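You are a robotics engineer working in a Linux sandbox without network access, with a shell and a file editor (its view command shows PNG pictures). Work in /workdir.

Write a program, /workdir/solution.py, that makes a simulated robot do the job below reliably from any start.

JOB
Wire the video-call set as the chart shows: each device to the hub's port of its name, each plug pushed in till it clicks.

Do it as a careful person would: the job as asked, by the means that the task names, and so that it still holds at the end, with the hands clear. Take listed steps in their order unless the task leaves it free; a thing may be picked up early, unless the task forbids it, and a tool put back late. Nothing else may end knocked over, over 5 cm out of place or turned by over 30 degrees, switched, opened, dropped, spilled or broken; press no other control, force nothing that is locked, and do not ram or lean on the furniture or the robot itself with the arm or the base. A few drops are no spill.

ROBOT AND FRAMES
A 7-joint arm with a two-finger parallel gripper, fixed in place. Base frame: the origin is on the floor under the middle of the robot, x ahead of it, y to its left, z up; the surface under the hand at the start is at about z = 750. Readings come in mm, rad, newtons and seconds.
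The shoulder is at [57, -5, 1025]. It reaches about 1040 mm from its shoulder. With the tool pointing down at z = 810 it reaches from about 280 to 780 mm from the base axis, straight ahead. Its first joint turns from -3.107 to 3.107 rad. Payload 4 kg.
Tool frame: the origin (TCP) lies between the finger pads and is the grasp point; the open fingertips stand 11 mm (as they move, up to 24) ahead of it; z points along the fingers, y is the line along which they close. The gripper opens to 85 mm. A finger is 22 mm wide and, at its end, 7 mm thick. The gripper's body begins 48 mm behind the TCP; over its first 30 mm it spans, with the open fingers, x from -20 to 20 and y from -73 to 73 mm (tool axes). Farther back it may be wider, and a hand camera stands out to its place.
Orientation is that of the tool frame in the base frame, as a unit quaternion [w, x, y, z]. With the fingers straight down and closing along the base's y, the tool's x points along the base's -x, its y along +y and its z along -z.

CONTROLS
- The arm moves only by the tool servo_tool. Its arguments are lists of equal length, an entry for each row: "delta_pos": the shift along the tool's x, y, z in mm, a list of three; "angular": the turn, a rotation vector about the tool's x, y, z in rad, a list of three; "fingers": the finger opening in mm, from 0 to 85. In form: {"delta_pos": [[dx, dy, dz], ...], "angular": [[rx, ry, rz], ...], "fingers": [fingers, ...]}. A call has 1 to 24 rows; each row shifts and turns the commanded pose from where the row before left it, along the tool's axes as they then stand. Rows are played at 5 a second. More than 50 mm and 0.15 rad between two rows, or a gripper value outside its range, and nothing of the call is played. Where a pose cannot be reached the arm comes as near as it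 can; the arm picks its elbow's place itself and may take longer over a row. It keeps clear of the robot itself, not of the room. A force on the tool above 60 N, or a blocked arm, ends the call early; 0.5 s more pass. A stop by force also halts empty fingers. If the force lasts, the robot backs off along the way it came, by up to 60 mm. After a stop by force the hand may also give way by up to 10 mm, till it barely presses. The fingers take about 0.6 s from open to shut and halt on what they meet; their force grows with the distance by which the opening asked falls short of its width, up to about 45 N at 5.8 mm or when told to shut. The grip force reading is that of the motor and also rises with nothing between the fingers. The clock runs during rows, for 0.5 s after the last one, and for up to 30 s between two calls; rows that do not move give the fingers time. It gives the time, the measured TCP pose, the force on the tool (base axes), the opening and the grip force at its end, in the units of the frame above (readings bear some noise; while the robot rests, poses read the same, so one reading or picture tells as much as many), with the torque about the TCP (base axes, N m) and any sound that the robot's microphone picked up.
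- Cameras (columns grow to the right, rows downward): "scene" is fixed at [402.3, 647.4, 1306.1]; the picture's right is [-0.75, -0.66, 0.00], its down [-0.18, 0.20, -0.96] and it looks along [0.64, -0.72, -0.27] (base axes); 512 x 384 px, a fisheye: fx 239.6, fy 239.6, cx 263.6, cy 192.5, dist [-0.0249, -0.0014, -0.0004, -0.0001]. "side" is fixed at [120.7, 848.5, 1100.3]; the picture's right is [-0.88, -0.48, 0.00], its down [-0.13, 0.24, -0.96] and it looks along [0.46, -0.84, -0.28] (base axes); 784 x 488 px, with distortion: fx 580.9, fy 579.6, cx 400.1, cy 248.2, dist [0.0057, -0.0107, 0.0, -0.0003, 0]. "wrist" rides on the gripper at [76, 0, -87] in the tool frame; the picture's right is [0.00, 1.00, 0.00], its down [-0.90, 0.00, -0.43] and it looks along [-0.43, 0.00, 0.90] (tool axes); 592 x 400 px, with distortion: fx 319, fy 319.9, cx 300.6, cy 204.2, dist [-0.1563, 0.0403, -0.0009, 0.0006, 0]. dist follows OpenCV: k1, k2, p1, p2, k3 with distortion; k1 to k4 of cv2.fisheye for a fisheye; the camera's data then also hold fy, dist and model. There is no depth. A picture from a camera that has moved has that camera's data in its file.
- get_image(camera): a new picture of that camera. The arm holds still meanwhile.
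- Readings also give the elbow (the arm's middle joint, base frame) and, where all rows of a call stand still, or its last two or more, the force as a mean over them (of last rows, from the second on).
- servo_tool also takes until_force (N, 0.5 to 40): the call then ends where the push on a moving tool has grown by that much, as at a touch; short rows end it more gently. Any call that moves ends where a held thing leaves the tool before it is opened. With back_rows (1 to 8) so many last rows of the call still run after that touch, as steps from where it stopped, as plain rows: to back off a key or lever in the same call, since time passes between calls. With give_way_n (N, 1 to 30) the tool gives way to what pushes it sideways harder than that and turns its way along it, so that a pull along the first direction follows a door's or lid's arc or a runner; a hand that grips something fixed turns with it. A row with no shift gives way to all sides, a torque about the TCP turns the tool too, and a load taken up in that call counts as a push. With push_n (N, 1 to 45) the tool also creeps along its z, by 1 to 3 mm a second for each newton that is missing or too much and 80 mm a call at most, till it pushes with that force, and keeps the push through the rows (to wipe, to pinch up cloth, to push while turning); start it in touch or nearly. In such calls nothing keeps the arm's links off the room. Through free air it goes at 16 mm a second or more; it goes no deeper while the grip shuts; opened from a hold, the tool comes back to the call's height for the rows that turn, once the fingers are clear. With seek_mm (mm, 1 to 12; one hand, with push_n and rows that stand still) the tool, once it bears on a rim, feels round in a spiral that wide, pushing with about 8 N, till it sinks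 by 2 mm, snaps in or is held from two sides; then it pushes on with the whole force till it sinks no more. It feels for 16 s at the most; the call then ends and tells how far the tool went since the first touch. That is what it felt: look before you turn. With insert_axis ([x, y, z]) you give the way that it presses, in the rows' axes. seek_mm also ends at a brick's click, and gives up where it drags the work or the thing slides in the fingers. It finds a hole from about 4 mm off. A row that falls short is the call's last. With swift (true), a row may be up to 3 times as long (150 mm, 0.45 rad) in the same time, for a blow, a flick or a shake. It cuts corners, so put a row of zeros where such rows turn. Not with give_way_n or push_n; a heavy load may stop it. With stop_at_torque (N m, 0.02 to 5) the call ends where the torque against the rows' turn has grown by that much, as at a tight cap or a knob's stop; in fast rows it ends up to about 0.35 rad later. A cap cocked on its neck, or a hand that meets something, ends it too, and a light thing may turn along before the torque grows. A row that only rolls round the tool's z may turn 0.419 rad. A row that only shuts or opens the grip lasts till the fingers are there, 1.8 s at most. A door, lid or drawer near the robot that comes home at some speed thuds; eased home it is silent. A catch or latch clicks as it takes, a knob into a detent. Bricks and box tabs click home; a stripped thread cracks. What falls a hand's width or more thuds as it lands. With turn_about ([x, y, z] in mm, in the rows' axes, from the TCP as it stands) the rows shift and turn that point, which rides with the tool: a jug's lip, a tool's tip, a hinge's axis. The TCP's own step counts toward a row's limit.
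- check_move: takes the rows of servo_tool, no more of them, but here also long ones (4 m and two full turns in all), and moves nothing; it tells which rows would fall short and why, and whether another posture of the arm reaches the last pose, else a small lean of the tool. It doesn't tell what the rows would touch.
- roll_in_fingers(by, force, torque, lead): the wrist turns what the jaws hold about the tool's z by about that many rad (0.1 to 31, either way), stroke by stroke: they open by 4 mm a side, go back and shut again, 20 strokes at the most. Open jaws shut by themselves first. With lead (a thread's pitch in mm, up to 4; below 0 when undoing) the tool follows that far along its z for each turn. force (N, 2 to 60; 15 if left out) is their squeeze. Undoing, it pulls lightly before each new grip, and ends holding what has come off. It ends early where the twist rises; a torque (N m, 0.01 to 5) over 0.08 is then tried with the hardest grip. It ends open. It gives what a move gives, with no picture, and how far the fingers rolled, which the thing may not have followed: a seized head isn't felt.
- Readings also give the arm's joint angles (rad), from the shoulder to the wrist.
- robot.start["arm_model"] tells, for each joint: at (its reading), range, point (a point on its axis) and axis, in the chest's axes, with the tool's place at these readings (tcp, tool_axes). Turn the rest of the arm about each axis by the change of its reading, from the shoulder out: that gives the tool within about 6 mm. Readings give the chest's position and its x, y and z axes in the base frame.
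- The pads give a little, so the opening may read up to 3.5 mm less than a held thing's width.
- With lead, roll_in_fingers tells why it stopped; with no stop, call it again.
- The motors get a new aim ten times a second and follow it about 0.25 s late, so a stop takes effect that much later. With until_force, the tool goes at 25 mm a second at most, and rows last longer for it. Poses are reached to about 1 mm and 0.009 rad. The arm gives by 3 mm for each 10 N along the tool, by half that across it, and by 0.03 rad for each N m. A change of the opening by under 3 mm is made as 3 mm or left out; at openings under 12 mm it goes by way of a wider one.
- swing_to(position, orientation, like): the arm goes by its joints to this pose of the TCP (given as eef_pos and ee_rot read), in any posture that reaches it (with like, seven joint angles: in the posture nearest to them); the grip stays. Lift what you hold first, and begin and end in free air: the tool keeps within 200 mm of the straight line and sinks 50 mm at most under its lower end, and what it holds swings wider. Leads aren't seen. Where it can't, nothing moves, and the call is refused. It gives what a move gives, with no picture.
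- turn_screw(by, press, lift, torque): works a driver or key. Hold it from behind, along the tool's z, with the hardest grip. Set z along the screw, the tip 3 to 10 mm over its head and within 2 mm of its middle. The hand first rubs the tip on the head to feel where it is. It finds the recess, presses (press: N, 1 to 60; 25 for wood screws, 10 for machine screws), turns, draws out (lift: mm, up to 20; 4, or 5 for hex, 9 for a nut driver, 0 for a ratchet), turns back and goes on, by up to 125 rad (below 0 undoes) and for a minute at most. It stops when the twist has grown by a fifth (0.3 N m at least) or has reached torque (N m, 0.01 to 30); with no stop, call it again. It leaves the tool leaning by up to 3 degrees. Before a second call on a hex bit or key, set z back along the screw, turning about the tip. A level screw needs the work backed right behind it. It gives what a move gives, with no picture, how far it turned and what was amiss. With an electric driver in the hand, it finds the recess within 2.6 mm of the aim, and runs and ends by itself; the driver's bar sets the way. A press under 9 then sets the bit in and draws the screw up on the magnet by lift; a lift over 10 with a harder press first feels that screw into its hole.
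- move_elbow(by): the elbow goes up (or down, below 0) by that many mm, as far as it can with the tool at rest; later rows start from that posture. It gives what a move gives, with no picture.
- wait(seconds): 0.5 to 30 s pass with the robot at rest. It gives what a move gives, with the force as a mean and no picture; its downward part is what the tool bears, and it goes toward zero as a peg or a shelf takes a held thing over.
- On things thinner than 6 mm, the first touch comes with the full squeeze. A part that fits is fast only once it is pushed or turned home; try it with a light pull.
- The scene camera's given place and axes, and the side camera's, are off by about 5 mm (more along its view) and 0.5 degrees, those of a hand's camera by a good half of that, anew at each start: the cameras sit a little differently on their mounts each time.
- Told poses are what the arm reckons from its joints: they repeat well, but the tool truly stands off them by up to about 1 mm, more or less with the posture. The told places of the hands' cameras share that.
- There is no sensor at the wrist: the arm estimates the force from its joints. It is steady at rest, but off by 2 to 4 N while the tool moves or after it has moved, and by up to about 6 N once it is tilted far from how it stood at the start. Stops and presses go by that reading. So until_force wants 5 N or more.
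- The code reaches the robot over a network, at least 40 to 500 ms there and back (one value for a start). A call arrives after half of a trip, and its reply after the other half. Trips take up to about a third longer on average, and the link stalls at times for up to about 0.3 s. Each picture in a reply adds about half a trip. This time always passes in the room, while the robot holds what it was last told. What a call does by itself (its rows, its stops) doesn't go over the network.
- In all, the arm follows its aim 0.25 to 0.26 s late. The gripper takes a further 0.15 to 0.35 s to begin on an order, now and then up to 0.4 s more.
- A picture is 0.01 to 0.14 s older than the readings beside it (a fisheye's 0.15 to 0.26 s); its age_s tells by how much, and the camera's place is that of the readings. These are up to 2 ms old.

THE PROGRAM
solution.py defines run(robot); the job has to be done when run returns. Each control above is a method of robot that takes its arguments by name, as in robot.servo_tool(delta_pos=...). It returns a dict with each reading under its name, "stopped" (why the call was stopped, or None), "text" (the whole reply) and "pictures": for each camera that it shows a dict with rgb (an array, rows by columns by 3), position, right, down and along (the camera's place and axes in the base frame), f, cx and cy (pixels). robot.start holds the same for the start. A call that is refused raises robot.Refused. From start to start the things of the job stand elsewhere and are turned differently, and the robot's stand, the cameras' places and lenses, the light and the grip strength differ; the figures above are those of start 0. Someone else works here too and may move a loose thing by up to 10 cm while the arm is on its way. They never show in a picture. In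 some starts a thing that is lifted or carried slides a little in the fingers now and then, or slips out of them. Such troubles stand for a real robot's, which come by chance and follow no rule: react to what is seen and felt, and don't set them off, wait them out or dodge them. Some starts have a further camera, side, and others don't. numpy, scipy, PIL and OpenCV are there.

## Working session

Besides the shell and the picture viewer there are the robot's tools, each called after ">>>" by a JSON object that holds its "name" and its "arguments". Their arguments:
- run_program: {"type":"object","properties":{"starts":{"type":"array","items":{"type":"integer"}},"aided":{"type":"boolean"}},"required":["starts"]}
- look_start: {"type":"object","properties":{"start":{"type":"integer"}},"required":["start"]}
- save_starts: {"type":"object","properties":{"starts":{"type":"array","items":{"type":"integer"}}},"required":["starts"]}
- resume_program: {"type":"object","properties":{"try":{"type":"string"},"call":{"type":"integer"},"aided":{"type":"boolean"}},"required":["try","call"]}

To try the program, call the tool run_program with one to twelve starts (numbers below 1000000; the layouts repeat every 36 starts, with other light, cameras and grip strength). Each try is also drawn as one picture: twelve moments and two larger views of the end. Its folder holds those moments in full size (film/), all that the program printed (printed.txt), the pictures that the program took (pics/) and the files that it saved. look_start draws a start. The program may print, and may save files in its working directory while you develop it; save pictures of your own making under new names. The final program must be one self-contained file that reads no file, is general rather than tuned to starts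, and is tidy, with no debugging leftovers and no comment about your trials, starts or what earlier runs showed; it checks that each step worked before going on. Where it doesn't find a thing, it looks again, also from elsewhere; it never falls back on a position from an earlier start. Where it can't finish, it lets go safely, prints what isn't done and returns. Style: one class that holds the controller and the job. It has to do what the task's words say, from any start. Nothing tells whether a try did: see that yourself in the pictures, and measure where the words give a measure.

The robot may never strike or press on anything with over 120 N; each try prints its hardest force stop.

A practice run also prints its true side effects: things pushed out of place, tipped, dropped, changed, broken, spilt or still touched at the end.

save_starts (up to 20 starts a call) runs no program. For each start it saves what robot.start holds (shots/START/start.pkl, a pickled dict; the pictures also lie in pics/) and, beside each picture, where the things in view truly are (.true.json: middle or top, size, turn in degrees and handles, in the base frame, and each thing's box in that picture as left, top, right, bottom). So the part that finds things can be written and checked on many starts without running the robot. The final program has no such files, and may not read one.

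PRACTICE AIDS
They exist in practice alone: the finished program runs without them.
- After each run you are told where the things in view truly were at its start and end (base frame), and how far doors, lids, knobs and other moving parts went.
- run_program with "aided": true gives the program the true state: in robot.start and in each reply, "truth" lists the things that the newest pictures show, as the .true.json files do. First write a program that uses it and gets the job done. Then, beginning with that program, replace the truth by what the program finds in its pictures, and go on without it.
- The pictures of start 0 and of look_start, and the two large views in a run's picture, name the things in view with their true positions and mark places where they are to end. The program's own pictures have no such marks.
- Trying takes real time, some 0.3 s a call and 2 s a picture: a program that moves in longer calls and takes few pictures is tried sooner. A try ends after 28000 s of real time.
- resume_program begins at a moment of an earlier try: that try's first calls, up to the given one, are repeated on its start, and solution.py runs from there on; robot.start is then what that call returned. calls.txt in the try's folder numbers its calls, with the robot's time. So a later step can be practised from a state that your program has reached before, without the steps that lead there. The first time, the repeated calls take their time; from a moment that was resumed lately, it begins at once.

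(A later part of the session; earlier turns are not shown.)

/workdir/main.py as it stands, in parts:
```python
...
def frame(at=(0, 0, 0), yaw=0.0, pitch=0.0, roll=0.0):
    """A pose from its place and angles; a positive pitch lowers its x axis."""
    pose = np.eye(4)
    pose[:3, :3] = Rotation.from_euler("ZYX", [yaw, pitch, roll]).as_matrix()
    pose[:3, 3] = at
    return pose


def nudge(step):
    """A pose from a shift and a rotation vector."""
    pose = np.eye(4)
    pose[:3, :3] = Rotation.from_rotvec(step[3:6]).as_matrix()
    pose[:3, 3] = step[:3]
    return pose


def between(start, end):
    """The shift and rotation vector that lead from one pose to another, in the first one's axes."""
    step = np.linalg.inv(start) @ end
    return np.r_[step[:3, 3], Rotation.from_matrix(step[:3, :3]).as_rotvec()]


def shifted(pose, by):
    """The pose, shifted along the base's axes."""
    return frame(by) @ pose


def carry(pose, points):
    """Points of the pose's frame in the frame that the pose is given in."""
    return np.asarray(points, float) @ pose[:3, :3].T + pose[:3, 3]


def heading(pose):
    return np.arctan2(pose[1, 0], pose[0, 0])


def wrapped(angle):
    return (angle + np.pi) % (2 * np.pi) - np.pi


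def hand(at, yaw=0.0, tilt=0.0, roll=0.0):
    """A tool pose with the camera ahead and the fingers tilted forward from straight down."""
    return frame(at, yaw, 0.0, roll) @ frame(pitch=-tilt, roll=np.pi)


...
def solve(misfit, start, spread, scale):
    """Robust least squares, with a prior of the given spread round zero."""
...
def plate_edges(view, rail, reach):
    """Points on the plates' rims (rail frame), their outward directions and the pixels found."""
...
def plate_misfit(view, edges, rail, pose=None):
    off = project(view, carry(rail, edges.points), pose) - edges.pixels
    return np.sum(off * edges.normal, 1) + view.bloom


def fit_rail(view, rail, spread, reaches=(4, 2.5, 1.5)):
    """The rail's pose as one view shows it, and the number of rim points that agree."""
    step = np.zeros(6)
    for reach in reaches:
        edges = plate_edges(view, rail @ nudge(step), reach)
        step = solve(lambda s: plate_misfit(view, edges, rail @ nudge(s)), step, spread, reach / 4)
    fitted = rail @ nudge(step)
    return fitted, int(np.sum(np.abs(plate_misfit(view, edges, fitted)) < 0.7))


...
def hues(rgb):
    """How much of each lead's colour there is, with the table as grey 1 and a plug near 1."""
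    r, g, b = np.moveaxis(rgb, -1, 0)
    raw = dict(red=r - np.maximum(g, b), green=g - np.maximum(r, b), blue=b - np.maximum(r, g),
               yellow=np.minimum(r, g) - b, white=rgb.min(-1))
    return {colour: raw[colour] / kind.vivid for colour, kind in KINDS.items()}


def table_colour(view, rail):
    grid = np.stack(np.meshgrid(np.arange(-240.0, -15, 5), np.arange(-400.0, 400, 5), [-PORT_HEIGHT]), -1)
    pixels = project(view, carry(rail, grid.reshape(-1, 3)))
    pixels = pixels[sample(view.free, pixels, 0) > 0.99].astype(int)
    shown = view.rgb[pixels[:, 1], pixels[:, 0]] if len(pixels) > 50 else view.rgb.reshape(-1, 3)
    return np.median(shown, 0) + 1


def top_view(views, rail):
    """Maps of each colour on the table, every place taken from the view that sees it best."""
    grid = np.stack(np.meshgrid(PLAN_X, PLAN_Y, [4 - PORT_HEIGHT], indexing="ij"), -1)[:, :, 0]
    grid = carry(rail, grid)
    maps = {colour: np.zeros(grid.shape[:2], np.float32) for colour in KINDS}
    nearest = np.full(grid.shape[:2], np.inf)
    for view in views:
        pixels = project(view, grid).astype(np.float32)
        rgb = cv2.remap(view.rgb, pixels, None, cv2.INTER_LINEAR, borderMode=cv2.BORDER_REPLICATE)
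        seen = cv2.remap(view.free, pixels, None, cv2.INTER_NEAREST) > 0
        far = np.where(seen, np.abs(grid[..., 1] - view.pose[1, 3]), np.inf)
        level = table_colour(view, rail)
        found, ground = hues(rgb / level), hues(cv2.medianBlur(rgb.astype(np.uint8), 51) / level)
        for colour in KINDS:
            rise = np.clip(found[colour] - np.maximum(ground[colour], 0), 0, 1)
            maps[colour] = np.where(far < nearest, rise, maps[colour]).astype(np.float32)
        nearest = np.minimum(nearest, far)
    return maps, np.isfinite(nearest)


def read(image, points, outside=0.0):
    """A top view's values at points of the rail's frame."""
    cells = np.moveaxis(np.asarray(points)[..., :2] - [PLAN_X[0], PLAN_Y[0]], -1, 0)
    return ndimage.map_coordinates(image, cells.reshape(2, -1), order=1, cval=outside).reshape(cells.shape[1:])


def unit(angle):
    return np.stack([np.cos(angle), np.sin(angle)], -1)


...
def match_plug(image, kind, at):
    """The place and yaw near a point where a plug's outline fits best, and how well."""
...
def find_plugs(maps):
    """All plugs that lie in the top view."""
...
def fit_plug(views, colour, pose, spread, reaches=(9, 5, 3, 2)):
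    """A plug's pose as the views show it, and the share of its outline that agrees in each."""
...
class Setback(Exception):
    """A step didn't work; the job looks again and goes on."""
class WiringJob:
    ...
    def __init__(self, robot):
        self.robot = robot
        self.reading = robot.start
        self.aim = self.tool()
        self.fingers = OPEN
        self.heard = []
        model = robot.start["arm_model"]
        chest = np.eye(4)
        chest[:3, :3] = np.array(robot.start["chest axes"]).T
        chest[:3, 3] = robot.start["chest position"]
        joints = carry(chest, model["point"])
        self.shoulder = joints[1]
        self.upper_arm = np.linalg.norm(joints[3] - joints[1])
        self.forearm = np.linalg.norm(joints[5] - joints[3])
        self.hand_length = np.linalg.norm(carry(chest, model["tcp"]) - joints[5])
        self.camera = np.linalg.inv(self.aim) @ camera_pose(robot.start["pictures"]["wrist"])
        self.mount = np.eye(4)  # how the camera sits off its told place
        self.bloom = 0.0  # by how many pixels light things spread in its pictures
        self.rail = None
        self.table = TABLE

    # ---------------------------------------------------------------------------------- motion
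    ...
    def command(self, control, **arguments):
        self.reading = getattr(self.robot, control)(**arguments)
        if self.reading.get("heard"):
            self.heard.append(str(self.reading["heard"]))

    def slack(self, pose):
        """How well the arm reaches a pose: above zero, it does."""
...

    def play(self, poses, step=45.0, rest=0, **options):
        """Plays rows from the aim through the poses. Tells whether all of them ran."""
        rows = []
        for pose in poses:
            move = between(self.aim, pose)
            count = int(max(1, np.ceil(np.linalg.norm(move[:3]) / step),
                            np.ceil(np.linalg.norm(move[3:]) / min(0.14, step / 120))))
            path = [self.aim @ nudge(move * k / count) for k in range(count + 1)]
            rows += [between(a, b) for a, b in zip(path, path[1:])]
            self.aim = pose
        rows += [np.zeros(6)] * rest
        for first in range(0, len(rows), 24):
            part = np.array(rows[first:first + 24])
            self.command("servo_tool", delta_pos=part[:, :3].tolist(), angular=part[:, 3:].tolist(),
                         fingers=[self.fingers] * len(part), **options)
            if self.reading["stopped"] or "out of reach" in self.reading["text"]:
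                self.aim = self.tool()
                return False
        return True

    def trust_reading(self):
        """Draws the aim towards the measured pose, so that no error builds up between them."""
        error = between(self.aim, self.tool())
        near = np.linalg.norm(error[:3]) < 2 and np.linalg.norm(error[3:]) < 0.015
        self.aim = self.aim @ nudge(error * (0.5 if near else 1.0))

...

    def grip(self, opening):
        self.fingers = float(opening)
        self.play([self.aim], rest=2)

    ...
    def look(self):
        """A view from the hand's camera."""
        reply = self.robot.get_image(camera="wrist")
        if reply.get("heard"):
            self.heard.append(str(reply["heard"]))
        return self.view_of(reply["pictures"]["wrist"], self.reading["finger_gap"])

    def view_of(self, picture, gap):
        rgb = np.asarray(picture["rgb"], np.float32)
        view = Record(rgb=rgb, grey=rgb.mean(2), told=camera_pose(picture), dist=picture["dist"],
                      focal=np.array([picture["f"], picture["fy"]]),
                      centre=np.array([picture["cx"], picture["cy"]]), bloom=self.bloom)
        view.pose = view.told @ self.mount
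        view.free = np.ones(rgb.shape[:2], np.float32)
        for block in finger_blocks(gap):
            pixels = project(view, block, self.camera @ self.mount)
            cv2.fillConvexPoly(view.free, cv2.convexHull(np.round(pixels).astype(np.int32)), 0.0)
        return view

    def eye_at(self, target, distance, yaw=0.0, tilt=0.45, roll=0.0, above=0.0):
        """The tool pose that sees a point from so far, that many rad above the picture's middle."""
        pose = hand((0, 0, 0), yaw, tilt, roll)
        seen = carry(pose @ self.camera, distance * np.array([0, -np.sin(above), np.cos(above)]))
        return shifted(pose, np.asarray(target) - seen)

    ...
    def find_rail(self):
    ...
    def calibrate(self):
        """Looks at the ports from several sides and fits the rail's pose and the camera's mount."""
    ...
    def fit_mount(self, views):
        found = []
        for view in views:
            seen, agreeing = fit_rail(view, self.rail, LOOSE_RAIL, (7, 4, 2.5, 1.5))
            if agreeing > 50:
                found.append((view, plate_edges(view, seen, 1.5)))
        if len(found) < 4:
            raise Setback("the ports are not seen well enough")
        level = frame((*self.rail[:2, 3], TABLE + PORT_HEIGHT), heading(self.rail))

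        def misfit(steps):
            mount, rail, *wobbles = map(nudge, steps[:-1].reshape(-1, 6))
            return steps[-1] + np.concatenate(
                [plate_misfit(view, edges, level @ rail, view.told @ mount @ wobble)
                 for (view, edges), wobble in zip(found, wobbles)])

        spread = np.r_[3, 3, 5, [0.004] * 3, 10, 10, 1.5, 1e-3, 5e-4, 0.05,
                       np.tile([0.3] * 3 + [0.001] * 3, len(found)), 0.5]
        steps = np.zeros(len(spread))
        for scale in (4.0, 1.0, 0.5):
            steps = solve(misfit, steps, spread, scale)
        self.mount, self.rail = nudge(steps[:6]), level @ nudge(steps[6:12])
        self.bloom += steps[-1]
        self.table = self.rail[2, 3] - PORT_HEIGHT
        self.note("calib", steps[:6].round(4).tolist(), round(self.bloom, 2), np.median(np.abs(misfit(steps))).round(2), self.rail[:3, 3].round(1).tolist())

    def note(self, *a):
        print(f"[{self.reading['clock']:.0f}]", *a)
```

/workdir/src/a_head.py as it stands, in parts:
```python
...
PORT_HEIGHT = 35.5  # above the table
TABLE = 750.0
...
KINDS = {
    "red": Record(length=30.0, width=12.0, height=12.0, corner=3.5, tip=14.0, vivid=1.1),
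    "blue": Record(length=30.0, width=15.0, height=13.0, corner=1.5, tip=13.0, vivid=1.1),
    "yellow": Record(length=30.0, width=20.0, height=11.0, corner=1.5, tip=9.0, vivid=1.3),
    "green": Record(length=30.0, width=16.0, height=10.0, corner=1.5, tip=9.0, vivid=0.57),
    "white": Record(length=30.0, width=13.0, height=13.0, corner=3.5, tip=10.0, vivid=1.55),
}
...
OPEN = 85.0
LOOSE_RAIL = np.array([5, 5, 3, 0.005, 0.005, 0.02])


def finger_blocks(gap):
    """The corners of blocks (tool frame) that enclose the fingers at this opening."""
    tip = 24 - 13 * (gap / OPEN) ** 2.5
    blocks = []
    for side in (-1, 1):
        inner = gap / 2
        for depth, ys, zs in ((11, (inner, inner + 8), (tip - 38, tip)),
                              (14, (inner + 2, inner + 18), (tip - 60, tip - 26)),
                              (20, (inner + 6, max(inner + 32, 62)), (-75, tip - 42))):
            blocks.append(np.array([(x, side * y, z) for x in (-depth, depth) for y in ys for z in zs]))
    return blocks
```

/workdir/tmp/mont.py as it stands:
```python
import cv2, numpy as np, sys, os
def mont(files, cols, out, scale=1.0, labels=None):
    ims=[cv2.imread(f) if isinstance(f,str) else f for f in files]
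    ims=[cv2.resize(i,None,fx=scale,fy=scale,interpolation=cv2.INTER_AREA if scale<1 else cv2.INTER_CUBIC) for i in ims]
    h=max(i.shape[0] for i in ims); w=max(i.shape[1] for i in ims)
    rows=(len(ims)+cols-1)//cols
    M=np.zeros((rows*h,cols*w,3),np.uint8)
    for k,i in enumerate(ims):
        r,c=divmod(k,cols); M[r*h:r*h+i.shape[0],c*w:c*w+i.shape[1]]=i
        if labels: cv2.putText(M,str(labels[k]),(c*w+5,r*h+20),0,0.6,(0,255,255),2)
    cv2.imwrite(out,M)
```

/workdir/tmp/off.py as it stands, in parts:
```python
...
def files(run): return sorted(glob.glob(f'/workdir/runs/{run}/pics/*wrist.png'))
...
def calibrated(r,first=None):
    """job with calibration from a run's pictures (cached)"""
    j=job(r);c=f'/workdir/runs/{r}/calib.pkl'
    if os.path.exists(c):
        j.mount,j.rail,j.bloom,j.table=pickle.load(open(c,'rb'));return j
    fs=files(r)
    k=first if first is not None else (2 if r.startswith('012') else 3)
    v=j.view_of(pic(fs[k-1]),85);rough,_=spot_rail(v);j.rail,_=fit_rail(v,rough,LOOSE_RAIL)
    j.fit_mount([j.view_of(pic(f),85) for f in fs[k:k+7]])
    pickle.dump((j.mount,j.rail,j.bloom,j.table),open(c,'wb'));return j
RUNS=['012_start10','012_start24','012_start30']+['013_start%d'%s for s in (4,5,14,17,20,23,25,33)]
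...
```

View /workdir/tmp/a.png

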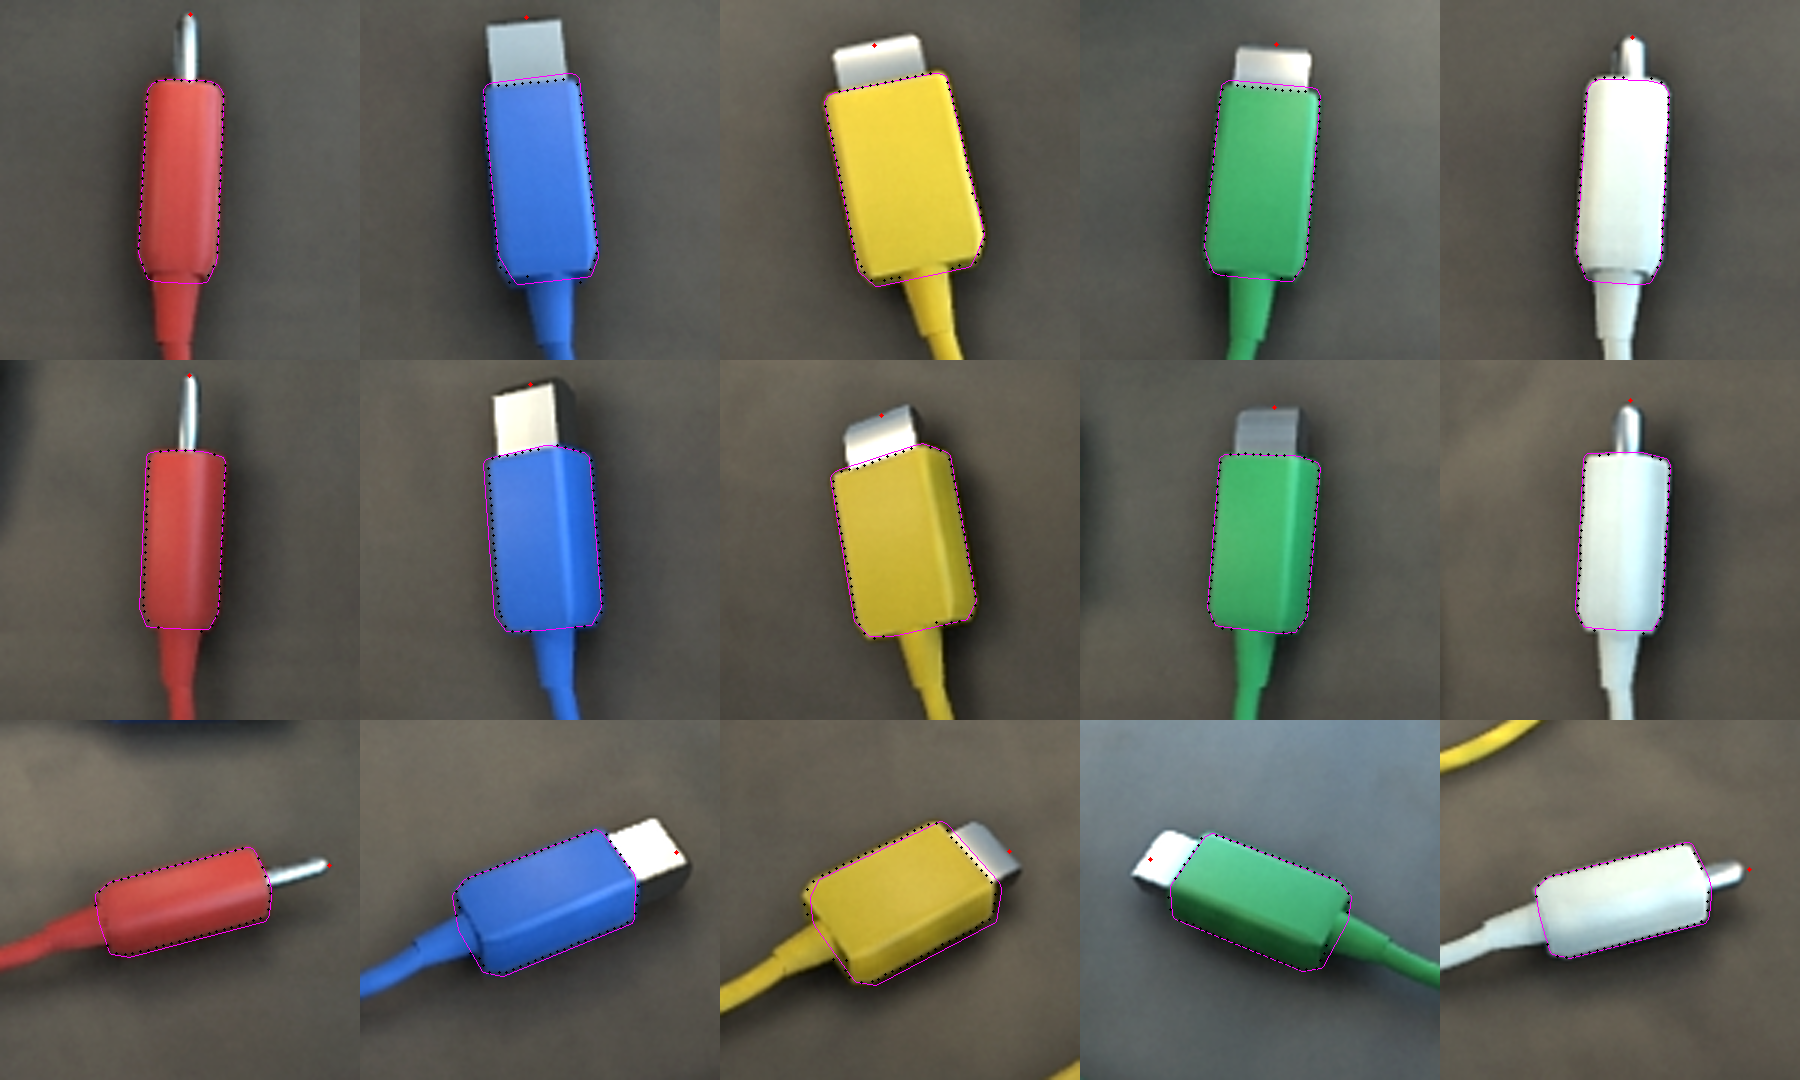

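```bash
cd /workdir && python3 - <<'E'
import pickle
s=pickle.load(open('shots/0/start.pkl','rb'))
print(s['arm_model']['range'], list(s.keys()))
s=open('src/a_head.py').read()
s=s.replace("corner=3.5","corner=4.0").replace("corner=1.5","corner=2.2").replace("tip=10.0","tip=9.0")
s=s.replace('''LOOSE_RAIL =''','''FINGERTIP = 24.0  # ahead of the TCP, with the fingers nearly shut
LOOSE_RAIL =''')
s=s.replace("tip = 24 - 13 *","tip = FINGERTIP - 13 *")
s=s.replace('''    blocks = []
    for side in (-1, 1):
        inner = gap / 2
''','''    inner, blocks = gap / 2, []
    for side in (-1, 1):
''')
s+='''

def hand_points(gap):
    """Points (tool frame) all over the fingers, the gripper's body and the camera."""
    bounds = [(block.min(0), block.max(0)) for block in finger_blocks(gap)]
    bounds += [((-45, -45, -200), (45, 45, -80)), ((50, -25, -120), (100, 25, -80))]
    return np.concatenate([np.stack(np.meshgrid(*np.linspace(low, high, 4).T), -1).reshape(-1, 3)
                           for low, high in bounds])
'''
open('src/a_head.py','w').write(s)

s=open('src/f_arm.py').read()
s=s.replace('''            cv2.fillConvexPoly(view.free, cv2.convexHull(np.round(pixels).astype(np.int32)), 0.0)
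        return view
''','''            cv2.fillConvexPoly(view.free, cv2.convexHull(np.round(pixels).astype(np.int32)), 0.0)
        view.free = cv2.erode(view.free, np.ones((13, 13)))
        if self.rail is not None:
            view.hues = hues(rgb / table_colour(view, self.rail))
        return view
''')
old=s[s.index("    def play(self"):s.index("    def trust_reading")]
new='''    def clear(self, pose, gap):
        """Tells whether the hand at this pose keeps off the rail and what stands on it."""
        x, y, z = carry(np.linalg.inv(self.rail) @ pose, hand_points(gap)).T
        hit = (((x > -10) & (z < -22)) | ((x > -3) & (z < 32)) | ((x > 70) & (z < 260))
               | ((x > 0) & (np.abs(y) > 140) & (z < 106)))
        return not hit.any()

    def play(self, poses, step=45.0, rest=0, **options):
        """Plays rows from the aim through the poses. Tells whether all of them ran."""
        path = [self.aim] + route(self.aim, poses, step) + [poses[-1]] * rest
        rows = [between(a, b) for a, b in zip(path, path[1:])]
        self.aim = poses[-1]
        for first in range(0, len(rows), 24):
            part = np.array(rows[first:first + 24])
            self.command("servo_tool", delta_pos=part[:, :3].tolist(), angular=part[:, 3:].tolist(),
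                         fingers=[self.fingers] * len(part), **options)
            if self.reading["stopped"] or "out of reach" in self.reading["text"]:
                self.aim = self.tool()
                return False
        return True

'''
s=s.replace(old,new)
s=s.replace('''    def grip(self, opening):''','''    def passable(self, pose):
        """The nearest pose that the arm reaches with the hand clear of the rail."""
        outward = np.r_[unit(np.arctan2(pose[1, 3], pose[0, 3])), 0]
        for size in range(0, 200, 4):
            for way in (-outward, outward, np.array([0, 0, 1.0])):
                other = shifted(pose, size * way)
                if self.slack(other) > 0 and self.clear(other, self.fingers):
                    return other
        raise Setback("there is no way for the arm")

    def travel(self, *poses, step=42.0, rest=1):
        """Like move, but round what the arm doesn't reach and over the rail."""
        path = route(self.aim, poses, step)
        self.move(*map(self.passable, path[:-1]), path[-1], step=step + 6, rest=rest)

    def grip(self, opening):''')
s=s.replace('''    def note(self, *a):
        print(f"[{self.reading['clock']:.0f}]", *a)
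''','')
s=s.replace("step / 120","step / 120")
open('src/f_arm.py','w').write(s)

s=open('src/b_geom.py').read()
s=s.replace('''def heading(pose):''','''def route(start, poses, step):
    """Poses along straight lines through the given ones, at most a step apart."""
    path = []
    for pose in poses:
        move = between(start, pose)
        count = int(max(1, np.ceil(np.linalg.norm(move[:3]) / step),
                        np.ceil(np.linalg.norm(move[3:]) / min(0.14, step / 120))))
        path += [start @ nudge(move * (k + 1) / count) for k in range(count)]
        start = pose
    return path


def heading(pose):''')
open('src/b_geom.py','w').write(s)
E
cat > src/g_plugging.py <<'E'

    # ------------------------------------------------------------------------------- plugging in
    def on_table(self, at, yaw=0.0, height=0.0):
        """A pose in the base frame from a place of the top view."""
        return self.rail @ frame((*at, height - PORT_HEIGHT), yaw)

    def before_port(self, port, kind, depth, rail=None):
        """The pose of a plug whose tip is that deep in the port."""
        return (self.rail if rail is None else rail) @ frame((depth - kind.tip - kind.length / 2, port, 0))

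    def grasp_tilt(self, plug, port):
        """A tilt of the tool with which it can both take the plug and push it home, or None."""
        lying = self.on_table(plug.at, plug.yaw, plug.kind.height / 2)
        for tilt in (0.6, 0.7, 0.5, 0.8, 0.42, 0.34):
            grasp = plug_grasp(plug.kind, tilt)
            poses = [lying @ grasp, shifted(lying @ grasp, (0, 0, 60)),
                     self.before_port(port, plug.kind, -45) @ grasp,
                     self.before_port(port, plug.kind, plug.kind.tip + 28) @ grasp]
            if min(map(self.slack, poses)) > 2 and self.clear(poses[0], plug.kind.width + 12):
                return tilt
        return None

    def take_plug(self, plug, tilt):
        """Grasps a plug that lies on the table. Gives its pose in the tool's frame."""
        kind, grasp = plug.kind, plug_grasp(plug.kind, tilt)
        lying = self.on_table(plug.at, plug.yaw, kind.height / 2)
        self.fingers = kind.width + 12
        self.travel(shifted(lying @ grasp, (0, 0, 70)), shifted(lying @ grasp, (0, 0, 25)), rest=2)
        view = self.look()
        at, yaw, score = match_plug(top_view([view], self.rail, False)[0][plug.colour], kind, plug.at)
        lying, (share,) = fit_plug([view], plug.colour, self.on_table(at, yaw, kind.height / 2), LYING)
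        self.note("take", plug.colour, plug.at.round(), round(plug.yaw, 2), "tilt", tilt, "moved", (at - plug.at).round(1), round(score, 2), "share", round(share, 2))
        if score < 0.5 or share < 0.4 or abs(wrapped(yaw - plug.yaw)) > 0.35:
            raise Setback(f"the {plug.colour} plug isn't where it was")
        self.move(shifted(lying @ grasp, (0, 0, 14)), lying @ grasp, step=15, rest=1)
        lying = np.linalg.inv(self.tool()) @ lying
        self.grip(0)
        self.note("gap", self.reading["finger_gap"], self.reading["grip_force"], self.force(), between(np.linalg.inv(grasp), lying).round(3))
        if not -1.4 < self.reading["finger_gap"] - kind.width < 1.5:
            raise Setback(f"the {plug.colour} plug isn't gripped by its sides")
        return np.linalg.inv(grasp) @ nudge(between(np.linalg.inv(grasp), lying) * [1, 0, 1, 0, 1, 0])

    def holds(self, kind):
        return self.reading["finger_gap"] > kind.width - 3.5

    def line_up(self, colour, held, port):
        """Brings a held plug before a port. Gives its pose in the hand and the rail's, as seen."""
        kind, grasp = KINDS[colour], np.linalg.inv(held)
        start = self.aim @ held
        x, y, _ = carry(np.linalg.inv(self.rail), start[:3, 3])
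        raised = self.on_table((min(x, -75), y), heading(start) - heading(self.rail), PORT_HEIGHT + 30)
        over = shifted(self.before_port(port, kind, -45), (0, 0, 30))
        self.move(shifted(self.aim, (0, 0, 20)), step=20, within=5)
        self.travel(raised @ grasp, over @ grasp, self.before_port(port, kind, -22) @ grasp, step=25, rest=2)
        if not self.holds(kind):
            raise Setback(f"the {colour} plug slipped out of the fingers")
        view = self.look()
        tool = view.told @ np.linalg.inv(self.camera)
        seen, (share,) = fit_plug([view], colour, tool @ held, IN_HAND)
        free, (share2,) = fit_plug([view], colour, seen, [4, 1, 4, 0.01, 0.2, 0.05], (3, 2))
        near = frame((0, port, 0))
        rail, agreeing = fit_rail(view, self.rail, NEAR_RAIL, (5, 2.5, 1.5), near)
        self.note("in hand", between(tool @ held, seen).round(3), round(share, 2), "free", between(seen, free).round(3), round(share2, 2), "rail", between(self.rail @ near, rail @ near).round(3), agreeing)
        if share < 0.4:
            raise Setback(f"the {colour} plug has moved in the fingers")
        return np.linalg.inv(tool) @ seen, rail if agreeing > 15 else self.rail

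    def depth(self, kind, held, port, rail):
        """Where the held plug's tip is, seen from the mouth of the port."""
        tip = carry(np.linalg.inv(rail) @ self.tool() @ held, (kind.length / 2 + kind.tip, 0, 0))
        return tip - [0, port, 0]

    def find_mouth(self, kind, held, port, rail, offsets=PROBES):
        """Feels for the port with the plug's tip, until it slides in."""
        grasp = np.linalg.inv(held)
        for side, up in offsets:
            def at(depth):
                return self.before_port(port, kind, depth, rail) @ frame((0, side, up)) @ grasp

            self.move(at(-5), step=12, rest=2, within=0.8)
            self.idle = self.force()
            self.play([at(8)], step=3, until_force=7)
            tip = self.depth(kind, held, port, rail)
            self.note("probe", side, up, "tip", tip.round(1), "F", (self.force() - self.idle).round(1), self.reading["stopped"])
            if not self.holds(kind):
                raise Setback("the plug slipped out of the fingers")
            if tip[0] > 3.0:
                return
            self.aim = self.tool()
            self.move(at(-5), step=12)
        raise Setback("the plug doesn't find the port")

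    def press(self, kind, held, port, rail):
        """Pushes straight along the port with a rising force. Tells whether the plug clicked."""
        self.aim = start = self.tool()
        axes, ahead, push = rail[:3, :3], np.zeros(3), 0.0
        for _ in range(14):
            if self.clicked() or push > 50 or self.depth(kind, held, port, rail)[0] > kind.tip + 5:
                break
            force = (self.force() - self.idle) @ axes
            more = np.clip((54 - push) * 0.35, 1.0, 4.0)
            ahead += [more, 0.12 * force[1], 0.12 * force[2] + 0.15 * more]
            ran = self.play([shifted(start, axes @ ahead)], step=2.5, rest=2)
            push = -(self.force() - self.idle) @ axes[:, 0]
            self.note("  push", ahead.round(1), "tip", self.depth(kind, held, port, rail).round(1), "F", (self.force() - self.idle).round(1), "rot", between(start, self.tool())[3:].round(3), self.reading["finger_gap"], self.heard)
            if not ran:
                break
        self.play([shifted(self.tool(), -axes[:, 0] * 0.05 * push)], step=8, rest=1)
        return self.clicked()

    def clicked(self):
        return any("snap" in sound or "click" in sound for sound in self.heard)

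    def let_go(self, opening, back=45.0):
        """Opens the fingers and draws them back along the tool."""
        self.grip(opening)
        self.aim = self.tool()
        self.move(self.passable(self.aim @ frame((0, 0, -back))), step=25, rest=1)

    def seat(self, colour, port):
        """How far the plug in a port stands out from it, as a close view shows; None with no plug."""
        kind, view = KINDS[colour], self.look()
        near = frame((0, port, 0))
        rail, _ = fit_rail(view, self.rail, NEAR_RAIL, (5, 2.5, 1.5), near)
        fits = [fit_plug([view], colour, self.before_port(port, kind, kind.tip - out, rail), SEATED, (5, 3, 2))
                for out in (0, 4, 8)]
        pose, (share,) = max(fits, key=lambda fit: fit[1][0])
        out = -between(self.before_port(port, kind, kind.tip, rail), pose)[0]
        self.note("seat", colour, port, round(out, 1), round(share, 2))
        return out if share > 0.3 else None

    def plug_in(self, plug, port, tilt):
        kind = plug.kind
        held, rail = self.line_up(plug.colour, self.take_plug(plug, tilt), port)
        self.heard.clear()
        self.find_mouth(kind, held, port, rail)
        clicked = self.press(kind, held, port, rail)
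        self.let_go(kind.width + 10)
        self.seat(plug.colour, port)
        if clicked:
            self.home.add(port)
E
python3 - <<'E'
s=open('/workdir/src/a_head.py').read()
s=s.replace('''LOOSE_RAIL = np.array([5, 5, 3, 0.005, 0.005, 0.02])
''','''
# How far a fit may shift and turn a pose from where it is expected.
LOOSE_RAIL = np.array([5, 5, 3, 0.005, 0.005, 0.02])
NEAR_RAIL = np.array([1.0, 1.5, 0.6, 0.002, 0.001, 0.003])
LYING = np.array([4, 4, 0.01, 1e-3, 1e-3, 0.15])
IN_HAND = np.array([4, 0.7, 0.01, 1e-3, 1e-3, 0.03])
SEATED = np.array([4, 0.5, 0.01, 1e-3, 1e-3, 0.02])

# Where the tip feels for a port, to the side of and above its place as seen.
PROBES = ((0, 0), (0, 1.5), (0, -1.5), (0, 3), (0, -3), (1.2, 0.7), (-1.2, -0.7))
''')
s+='''

def plug_grasp(kind, tilt):
    """The tool's pose in a lying plug's frame: the fingers' lowest corner is just off the table."""
    tool = hand((0, 0, 0), tilt=tilt)
    corner = (5 - kind.length / 2, 0, 1.2 - kind.height / 2)
    return shifted(tool, corner - carry(tool, (-11, 0, FINGERTIP)))
'''
open('/workdir/src/a_head.py','w').write(s)
s=open('/workdir/src/c_rail.py').read()
old=s[s.index("def fit_rail"):]
new='''def fit_rail(view, rail, spread, reaches=(4, 2.5, 1.5), pivot=np.eye(4)):
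    """The rail's pose as one view shows it, and the number of rim points that agree."""
    def moved(step):
        return rail @ pivot @ nudge(step) @ np.linalg.inv(pivot)

    step = np.zeros(6)
    for reach in reaches:
        edges = plate_edges(view, moved(step), reach)
        step = solve(lambda s: plate_misfit(view, edges, moved(s)), step, spread, reach / 4)
    return moved(step), int(np.sum(np.abs(plate_misfit(view, edges, moved(step))) < 0.7))
'''
open('/workdir/src/c_rail.py','w').write(s.replace(old,new))
s=open('/workdir/src/d_leads.py').read()
s=s.replace("def top_view(views, rail):","def top_view(views, rail, masked=True):")
s=s.replace("seen = cv2.remap(view.free, pixels, None, cv2.INTER_NEAREST) > 0","seen = cv2.remap(np.maximum(view.free, not masked), pixels, None, cv2.INTER_NEAREST) > 0")
open('/workdir/src/d_leads.py','w').write(s)
s=open('/workdir/src/f_arm.py').read()
s=s.replace('''        self.table = TABLE
''','''        self.idle = np.zeros(3)  # the force reading with nothing touched
        self.home = set()  # the ports whose plugs have clicked
''').replace('''        self.table = self.rail[2, 3] - PORT_HEIGHT
''','')
open('/workdir/src/f_arm.py','w').write(s)
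s=open('/workdir/tmp/off.py').read()
s=s.replace("j.mount,j.rail,j.bloom,j.table=pickle.load(open(c,'rb'))","j.mount,j.rail,j.bloom=pickle.load(open(c,'rb'))[:3]").replace("(j.mount,j.rail,j.bloom,j.table)","(j.mount,j.rail,j.bloom)")
s+="\nWiringJob.note=lambda self,*a: print(*a)\n"
open('/workdir/tmp/off.py','w').write(s)
E
cat > tmp/dev.py <<'E'

import pickle, os, traceback
np.set_printoptions(suppress=True, linewidth=200, legacy="1.25")
class Counted:
    def __init__(self, robot, calls=0):
        self.inner, self.calls, self.start, self.Refused = robot, calls, robot.start, robot.Refused
    def __getattr__(self, name):
        def call(**kw):
            self.calls += 1
            return getattr(self.inner, name)(**kw)
        return call

class Dev(WiringJob):
    def note(self, *a):
        with open("log.txt", "a") as f:
            print(f"[{self.reading['clock']:.0f} #{self.robot.calls}]", *a, file=f)
    def checkpoint(self):
        state = {k: v for k, v in self.__dict__.items() if k not in ("robot", "reading")}
        state["reading"] = {k: v for k, v in self.reading.items() if k != "pictures"}
        pickle.dump(state, open(f"ck_{self.robot.calls}.pkl", "wb"))
        self.note("checkpoint")
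    @classmethod
    def resume(cls, robot, run, call):
        j = cls.__new__(cls)
        j.__dict__.update(pickle.load(open(f"/workdir/runs/{run}/ck_{call}.pkl", "rb")))
        j.robot = Counted(robot, call)
        return j
    def overview(self, *ys):
        vs = []
        self.fingers = OPEN
        for y in ys:
            self.travel(self.eye_at(carry(self.rail, (-145, y, -37)), 380, 0, 0.45, above=0.18)); vs.append(self.look())
        maps, _ = top_view(vs, self.rail)
        return maps, find_plugs(maps)
E
cat > tmp/t3.py <<'E'

def run(robot):
    j = Dev(Counted(robot))
    j.find_rail(); j.calibrate(); j.checkpoint()
    for colour, y, port in (("blue", 60, 265), ("blue", 60, 66), ("green", -300, -185), ("yellow", 300, 185), ("red", -50, 110), ("white", 200, -110)):
        try:
            maps, plugs = j.overview(y)
            j.checkpoint()
            p = min((p for p in plugs if p.colour == colour and p.at[0] < -25), key=lambda p: abs(p.at[1] - port))
            j.plug_in(p, port, j.grasp_tilt(p, port))
        except Setback as e:
            j.note("SETBACK", e); j.let_go(35)
E
cat > mk.sh <<'E'
#!/bin/bash
# usage: mk.sh tail.py ...
cd /workdir; cat src/[a-z]_*.py > main.py; cat main.py "$@" > solution.py; python3 -m py_compile solution.py
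E
./mk.sh tmp/dev.py tmp/t3.py
```

```text
[[-3.05433, 3.05433], [-2.19911, 2.19911], [-3.05433, 3.05433], [0.03491, 2.53073], [-3.05433, 3.05433], [-2.04204, 2.04204], [-3.05433, 3.05433]] ['stopped', 'text', 'clock', 'eef_pos', 'ee_rot', 'contact_force', 'moment', 'finger_gap', 'grip_force', 'joint angles', 'elbow', 'chest position', 'chest axes', 'pictures', 'arm_model']
```

>>> {"name": "run_program", "arguments": {"starts": [25]}}

```text
start 25: the program ran to its end; ended at 244 s after 145 calls; force stops 0; side effects: none; picture: runs/015_start25/film.png
truly, at the start (base frame, mm): red lead middle [521.0, -78.0, 753.0]; red plug middle [623.0, -56.0, 756.0], turned -93.0 degrees; red plug middle [620.0, -112.0, 756.0], turned -93.0 degrees; blue lead middle [558.0, 62.0, 753.0]; blue plug middle [661.0, 56.0, 756.0], turned -109.0 degrees; blue plug middle [642.0, 3.0, 756.0], turned -109.0 degrees; yellow lead middle [549.0, 329.0, 752.0]; yellow plug middle [624.0, 397.0, 755.0], turned -64.0 degrees; yellow plug middle [648.0, 347.0, 755.0], turned -64.0 degrees; green lead middle [545.0, -307.0, 752.0]; green plug middle [646.0, -298.0, 755.0], turned -101.0 degrees; green plug middle [635.0, -353.0, 755.0], turned -101.0 degrees; blue lead middle [508.0, -254.0, 754.0]; blue plug middle [597.0, -203.0, 756.0], turned -78.0 degrees; blue plug middle [611.0, -258.0, 757.0], turned -76.0 degrees; white lead middle [465.0, 201.0, 752.0]
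truly, at the end (base frame, mm): red lead middle [601.0, 34.0, 765.0]; red plug middle [699.0, 110.0, 786.0], turned -90.0 degrees; red plug middle [690.0, -76.0, 756.0], turned -131.0 degrees; blue lead middle [608.0, 163.0, 768.0]; blue plug middle [698.0, 264.0, 786.0], turned -89.0 degrees; blue plug middle [698.0, 66.0, 786.0], turned -91.0 degrees; yellow lead middle [582.0, 236.0, 759.0]; yellow plug middle [625.0, 371.0, 755.0], turned -25.0 degrees; yellow plug middle [696.0, 185.0, 785.0], turned -91.0 degrees; green lead middle [574.0, -241.0, 754.0]; green plug middle [687.0, -207.0, 755.0], turned -91.0 degrees; green plug middle [638.0, -347.0, 755.0], turned -136.0 degrees; blue lead middle [498.0, -209.0, 752.0]; blue plug middle [596.0, -200.0, 756.0], turned -95.0 degrees; blue plug middle [594.0, -218.0, 756.0], turned -84.0 degrees; white lead middle [531.0, -72.0, 753.0]
```

```bash
cd /workdir && cut -c1-230 runs/015_start25/log.txt; ls runs/015_start25
```

```text
[12 #5] rail 4.9608345 256 [713.9  -0.6 783.3]
[33 #19] calib [0.034, 2.3636, -2.6162, 0.0007, 0.0021, -0.0011] 0.08 0.07 [711.3, -0.7, 785.8]
[33 #19] checkpoint
[38 #21] checkpoint
[42 #23] take blue [-50.  57.] -0.29 tilt 0.6 moved [-2.  -1.5] 1.22 share 0.92
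[46 #25] gap 14.7 40.0 [ 1.49 -2.51  1.4 ] [ 0.062 -0.144  0.06   0.002  0.     0.004]
[52 #28] in hand [ 0.425 -0.406  0.    -0.    -0.    -0.02 ] 0.79 free [ 0.134 -0.009 -0.02  -0.001 -0.03  -0.001] 0.79 rail [ 0.059 -0.537  0.583 -0.    -0.    -0.001] 94
[56 #30] probe 0 0 tip [ 4.2 -0.6 -0.8] F [-0.7  0.2 -0.2] stopped in row 5: the force on the tool changed by as much as was asked; the commanded pose now lies on the row's line, as far along as the tool got
[58 #31]   push [4.  0.  0.6] tip [ 4.2 -0.7 -0.7] F [-6.1 -0.9  1.1] rot [-0.002 -0.004 -0.001] 14.7 []
[59 #32]   push [ 8.  -0.1  1.3] tip [ 7.  -1.  -0.7] F [-10.9  -1.5   2.9] rot [-0.004 -0.008 -0.001] 14.7 []
[61 #33]   push [12.  -0.3  2.3] tip [ 7.5 -0.7 -1. ] F [-15.3  -3.2   3.6] rot [-0.002 -0.015  0.001] 14.7 []
[63 #34]   push [16.  -0.7  3.3] tip [11.9 -0.9 -0.8] F [-16.7  -3.8   1.9] rot [-0.002 -0.013  0.001] 14.7 ['snap']
[68 #38] seat blue 265 0.3 0.84
[71 #40] checkpoint
[75 #42] take blue [-80.  58.] -0.99 tilt 0.6 moved [-1.  -0.5] 1.11 share 0.92
[80 #44] gap 14.7 39.2 [ 1.02 -2.99 -0.22] [-0.562 -0.058 -0.446 -0.     0.001  0.   ]
[84 #47] in hand [ 0.16  -0.372  0.    -0.     0.    -0.026] 0.77 free [-0.434  0.049  1.199 -0.     0.086 -0.006] 0.78 rail [-0.01  -0.599 -0.122 -0.001 -0.001 -0.   ] 163
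[88 #49] probe 0 0 tip [ 3.8 -0.7 -0.5] F [ 0.6 -1.7  1.1] stopped in row 5: the force on the tool changed by as much as was asked; the commanded pose now lies on the row's line, as far along as the tool got
[90 #50]   push [ 4.  -0.2  0.7] tip [ 3.8 -0.7 -0.5] F [-4.5 -2.5  1.6] rot [-0.001 -0.004 -0.004] 15.2 []
[92 #51]   push [ 8.  -0.5  1.5] tip [ 6.3 -0.8 -0.5] F [-8.1 -2.3  1. ] rot [ 0.002 -0.008 -0.006] 15.2 []
[93 #52]   push [12.  -0.8  2.2] tip [ 7.4 -0.7 -0.6] F [-13.5  -2.2   2.1] rot [ 0.004 -0.015 -0.007] 15.2 []
[95 #53]   push [16.  -1.1  3.1] tip [ 9.7 -1.  -0.6] F [-18.1  -2.9   3.3] rot [ 0.004 -0.016 -0.007] 15.2 []
[97 #54]   push [20.  -1.4  4.1] tip [12.4 -0.8 -0.6] F [-17.1  -2.4   2.1] rot [ 0.004 -0.018 -0.005] 15.2 ['snap']
[101 #58] seat blue 66 0.4 0.82
[105 #60] checkpoint
[109 #62] take green [ -63. -297.] -0.14 tilt 0.6 moved [-2. -1.] 1.29 share 0.92
[113 #64] gap 16.1 39.4 [ 1.25 -3.71 -1.43] [-0.295 -0.3   -0.763 -0.002 -0.002  0.003]
[117 #67] in hand [-0.196 -0.914 -0.     0.     0.     0.014] 0.74 free [ 0.1    0.034 -0.948  0.001 -0.007 -0.003] 0.75 rail [ 0.563  0.263 -0.128  0.    -0.     0.   ] 131
[121 #69] probe 0 0 tip [ 1.6 -0.5 -1.1] F [-0.4  0.3 -0.1] stopped in row 5: the force on the tool changed by as much as was asked; the commanded pose now lies on the row's line, as far along as the tool got
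[126 #72] probe 0 1.5 tip [ 1.7 -0.6  0.2] F [-0.5 -0.9  0.5] stopped in row 5: the force on the tool changed by as much as was asked; the commanded pose now lies on the row's line, as far along as the tool got
[130 #75] probe 0 -1.5 tip [-0.8  0.5 -1.9] F [-1.6  0.5  0. ] stopped in row 5: the force on the tool changed by as much as was asked; the commanded pose now lies on the row's line, as far along as the tool got
[134 #78] probe 0 3 tip [ 1.9 -0.3  1.8] F [ 0.5  0.6 -0.4] stopped in row 5: the force on the tool changed by as much as was asked; the commanded pose now lies on the row's line, as far along as the tool got
[139 #81] probe 0 -3 tip [-0.7  1.2 -3.2] F [-1.5 -0.2  0.1] stopped in row 4: the force on the tool changed by as much as was asked; the commanded pose now lies on the row's line, as far along as the tool got
[143 #84] probe 1.2 0.7 tip [-0.7  1.6  0.1] F [-0.7 -1.7 -0.6] stopped in row 5: the force on the tool changed by as much as was asked; the commanded pose now lies on the row's line, as far along as the tool got
[150 #89] probe -1.2 -0.7 tip [-0.5 -1.9 -1.6] F [-0.3  1.  -1.7] stopped in row 5: the force on the tool changed by as much as was asked; the commanded pose now lies on the row's line, as far along as the tool got
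[152 #90] SETBACK the plug doesn't find the port
[159 #94] checkpoint
[162 #96] take yellow [-60. 348.] 0.43 tilt 0.6 moved [-2. -1.] 1.3 share 0.94
[166 #98] gap 20.0 39.6 [-0.13 -1.48 -0.41] [-0.49   0.206 -0.282  0.001  0.002  0.   ]
[171 #101] in hand [-0.494 -0.887 -0.     0.    -0.     0.02 ] 0.75 free [ 0.291  0.023 -1.305  0.001 -0.061 -0.004] 0.74 rail [-0.152 -0.635  0.087 -0.001 -0.    -0.001] 116
[176 #104] probe 0 0 tip [ 3.1 -0.6 -1.3] F [ 2.9  1.  -1.9] stopped in row 5: the force on the tool changed by as much as was asked; the commanded pose now lies on the row's line, as far along as the tool got
[178 #105]   push [4.  0.1 0.4] tip [ 3.2 -0.7 -1.2] F [-4.5 -0.9 -0.1] rot [-0.004  0.002 -0.001] 20.0 []
[180 #106]   push [8. 0. 1.] tip [ 3.9 -0.6 -1.1] F [-11.1  -1.8   1.2] rot [-0.004 -0.006 -0.001] 20.0 []
[181 #107]   push [12.  -0.2  1.7] tip [ 4.7 -0.7 -1.6] F [-17.2  -1.5   3.1] rot [-0.004 -0.013 -0.001] 20.0 []
[183 #108]   push [16.  -0.4  2.7] tip [ 8.4 -0.4 -1.3] F [-17.7  -1.    2.5] rot [-0.003 -0.015 -0.005] 20.0 ['snap']
[188 #112] seat yellow 185 0.8 0.93
[192 #114] checkpoint
[196 #116] take red [-89. -55.] -0.03 tilt 0.6 moved [-1.  -0.5] 1.27 share 0.93
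[199 #118] gap 12.1 39.6 [ 2.03 -2.77  0.76] [ 0.088 -0.439 -0.07  -0.001  0.001  0.004]
[204 #121] in hand [-0.253 -0.916 -0.     0.    -0.     0.012] 0.76 free [ 0.307  0.032 -1.915  0.    -0.025 -0.004] 0.81 rail [-0.306 -0.337 -0.063 -0.001 -0.     0.   ] 134
[208 #123] probe 0 0 tip [ 1.6  0.1 -0.1] F [-0.2  0.1 -1.2] stopped in row 5: the force on the tool changed by as much as was asked; the commanded pose now lies on the row's line, as far along as the tool got
[212 #126] probe 0 1.5 tip [ 6.5 -0.5  0.3] F [-4.   2.  -0.4] None
[214 #127]   push [4.  0.2 0.5] tip [ 8.  -0.4  0.3] F [-6.6  1.6  1. ] rot [-0.    -0.002 -0.   ] 12.1 []
[216 #128]   push [8.  0.4 1.3] tip [ 9.6 -0.4  0.4] F [-10.9   1.4   2.5] rot [-0.    -0.004 -0.   ] 12.1 []
[217 #129]   push [12.   0.6  2.2] tip [12.2 -0.3  0.2] F [-12.4   1.5   1.8] rot [ 0.001 -0.008 -0.002] 12.1 []
[219 #130]   push [16.   0.8  3. ] tip [13.9 -0.3  0.2] F [-14.7   1.3   1.7] rot [-0.001 -0.013 -0.003] 12.1 ['snap']
[224 #134] seat red 110 0.2 0.92
[227 #136] checkpoint
[230 #138] take white [-154.  165.] -0.11 tilt 0.6 moved [ 2.  -0.5] 0.9 share 0.72
[234 #140] gap 12.8 39.8 [ 2.55 -1.49  0.17] [-0.103 -0.388  0.068  0.002 -0.     0.   ]
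[240 #143] in hand [-0.261  0.047 -0.    -0.     0.    -0.05 ] 0.32 free [ 0.942  0.35  -4.346 -0.    -0.039 -0.062] 0.42 rail [ 0.174  0.067  0.098 -0.    -0.     0.   ] 150
[240 #143] SETBACK the white plug has moved in the fingers
calls.txt
ck_114.pkl
ck_136.pkl
ck_19.pkl
ck_21.pkl
ck_40.pkl
ck_60.pkl
ck_94.pkl
film
film.png
log.txt
pics
printed.txt
solution.py
```

View /workdir/runs/015_start25/film.png

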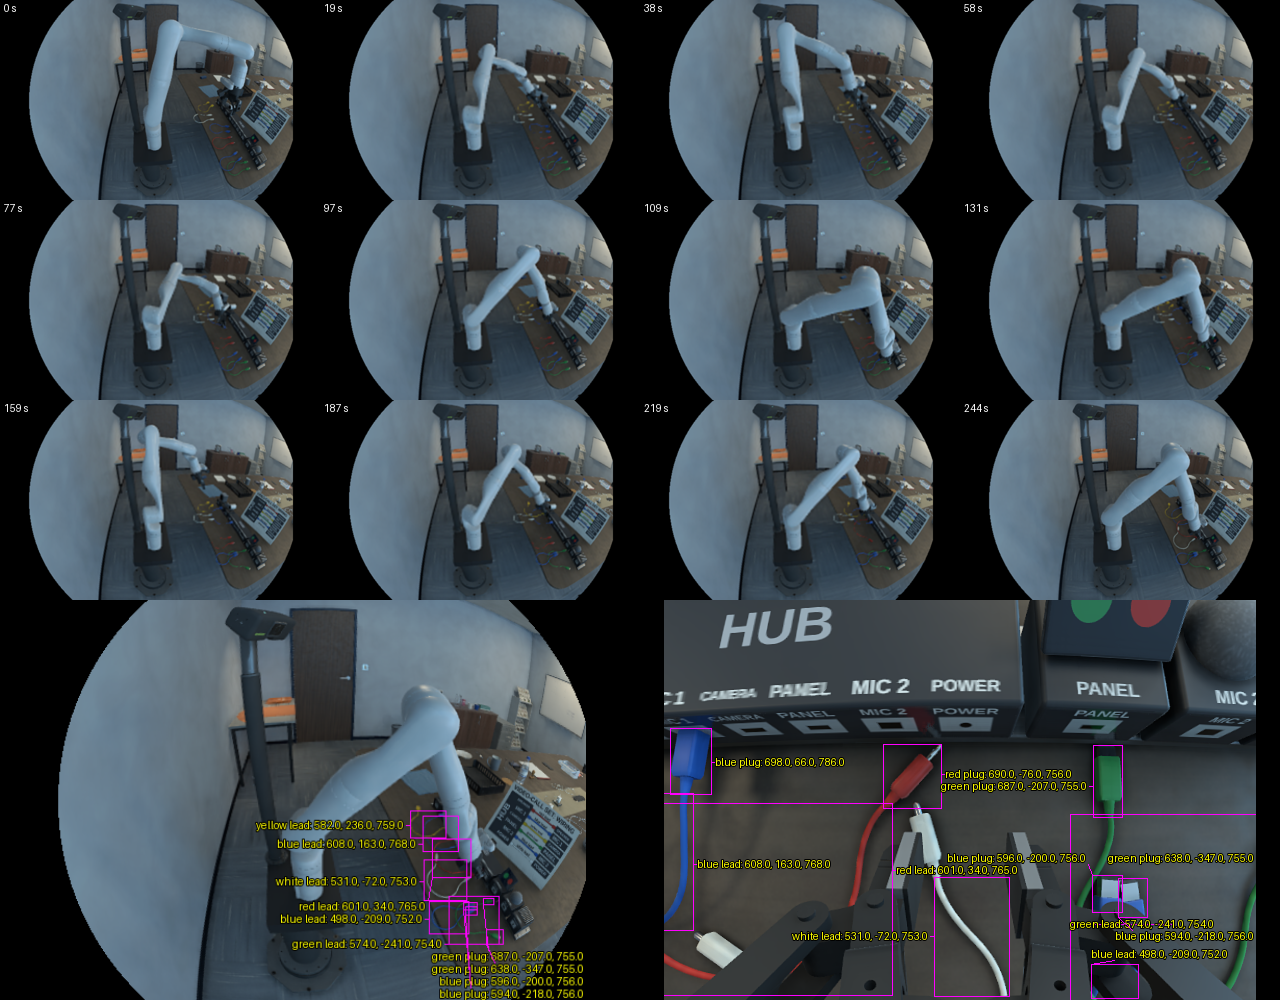

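```bash
cd /workdir && ls runs/015_start25/pics | grep png | tr '\n' ' '; cat > tmp/x.py <<'E'
from off import *
r='015_start25'
fs=files(r)
sel=[f for f in fs if int(os.path.basename(f)[:3]) in range(0,999)]
print(len(fs))
idx=[12,13,14,20,21,22,23,24,25,30,31,32]
names=[os.path.basename(f)[:3] for f in fs]
print(list(enumerate(names)))
mont([cv2.imread(fs[i])[60:330,146:446] for i in (12,13,14,21,24,28,-2,-1)],4,'/workdir/tmp/a.png',1.6,[names[i] for i in (12,13,14,21,24,28,-2,-1)])
E
cd tmp && python3 x.py
```

```text
000_scene.png 000_side.png 000_wrist.png 004_wrist.png 007_wrist.png 009_wrist.png 012_wrist.png 014_wrist.png 017_wrist.png 019_wrist.png 022_wrist.png 024_wrist.png 027_wrist.png 029_wrist.png 036_wrist.png 048_wrist.png 051_wrist.png 053_wrist.png 060_wrist.png 073_wrist.png 076_wrist.png 079_wrist.png 085_wrist.png 117_wrist.png 119_wrist.png 125_wrist.png 138_wrist.png 140_wrist.png 142_wrist.png 148_wrist.png 163_wrist.png 165_wrist.png 167_wrist.png 173_wrist.png 32
[(0, '000'), (1, '004'), (2, '007'), (3, '009'), (4, '012'), (5, '014'), (6, '017'), (7, '019'), (8, '022'), (9, '024'), (10, '027'), (11, '029'), (12, '036'), (13, '048'), (14, '051'), (15, '053'), (16, '060'), (17, '073'), (18, '076'), (19, '079'), (20, '085'), (21, '117'), (22, '119'), (23, '125'), (24, '138'), (25, '140'), (26, '142'), (27, '148'), (28, '163'), (29, '165'), (30, '167'), (31, '173')]
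```

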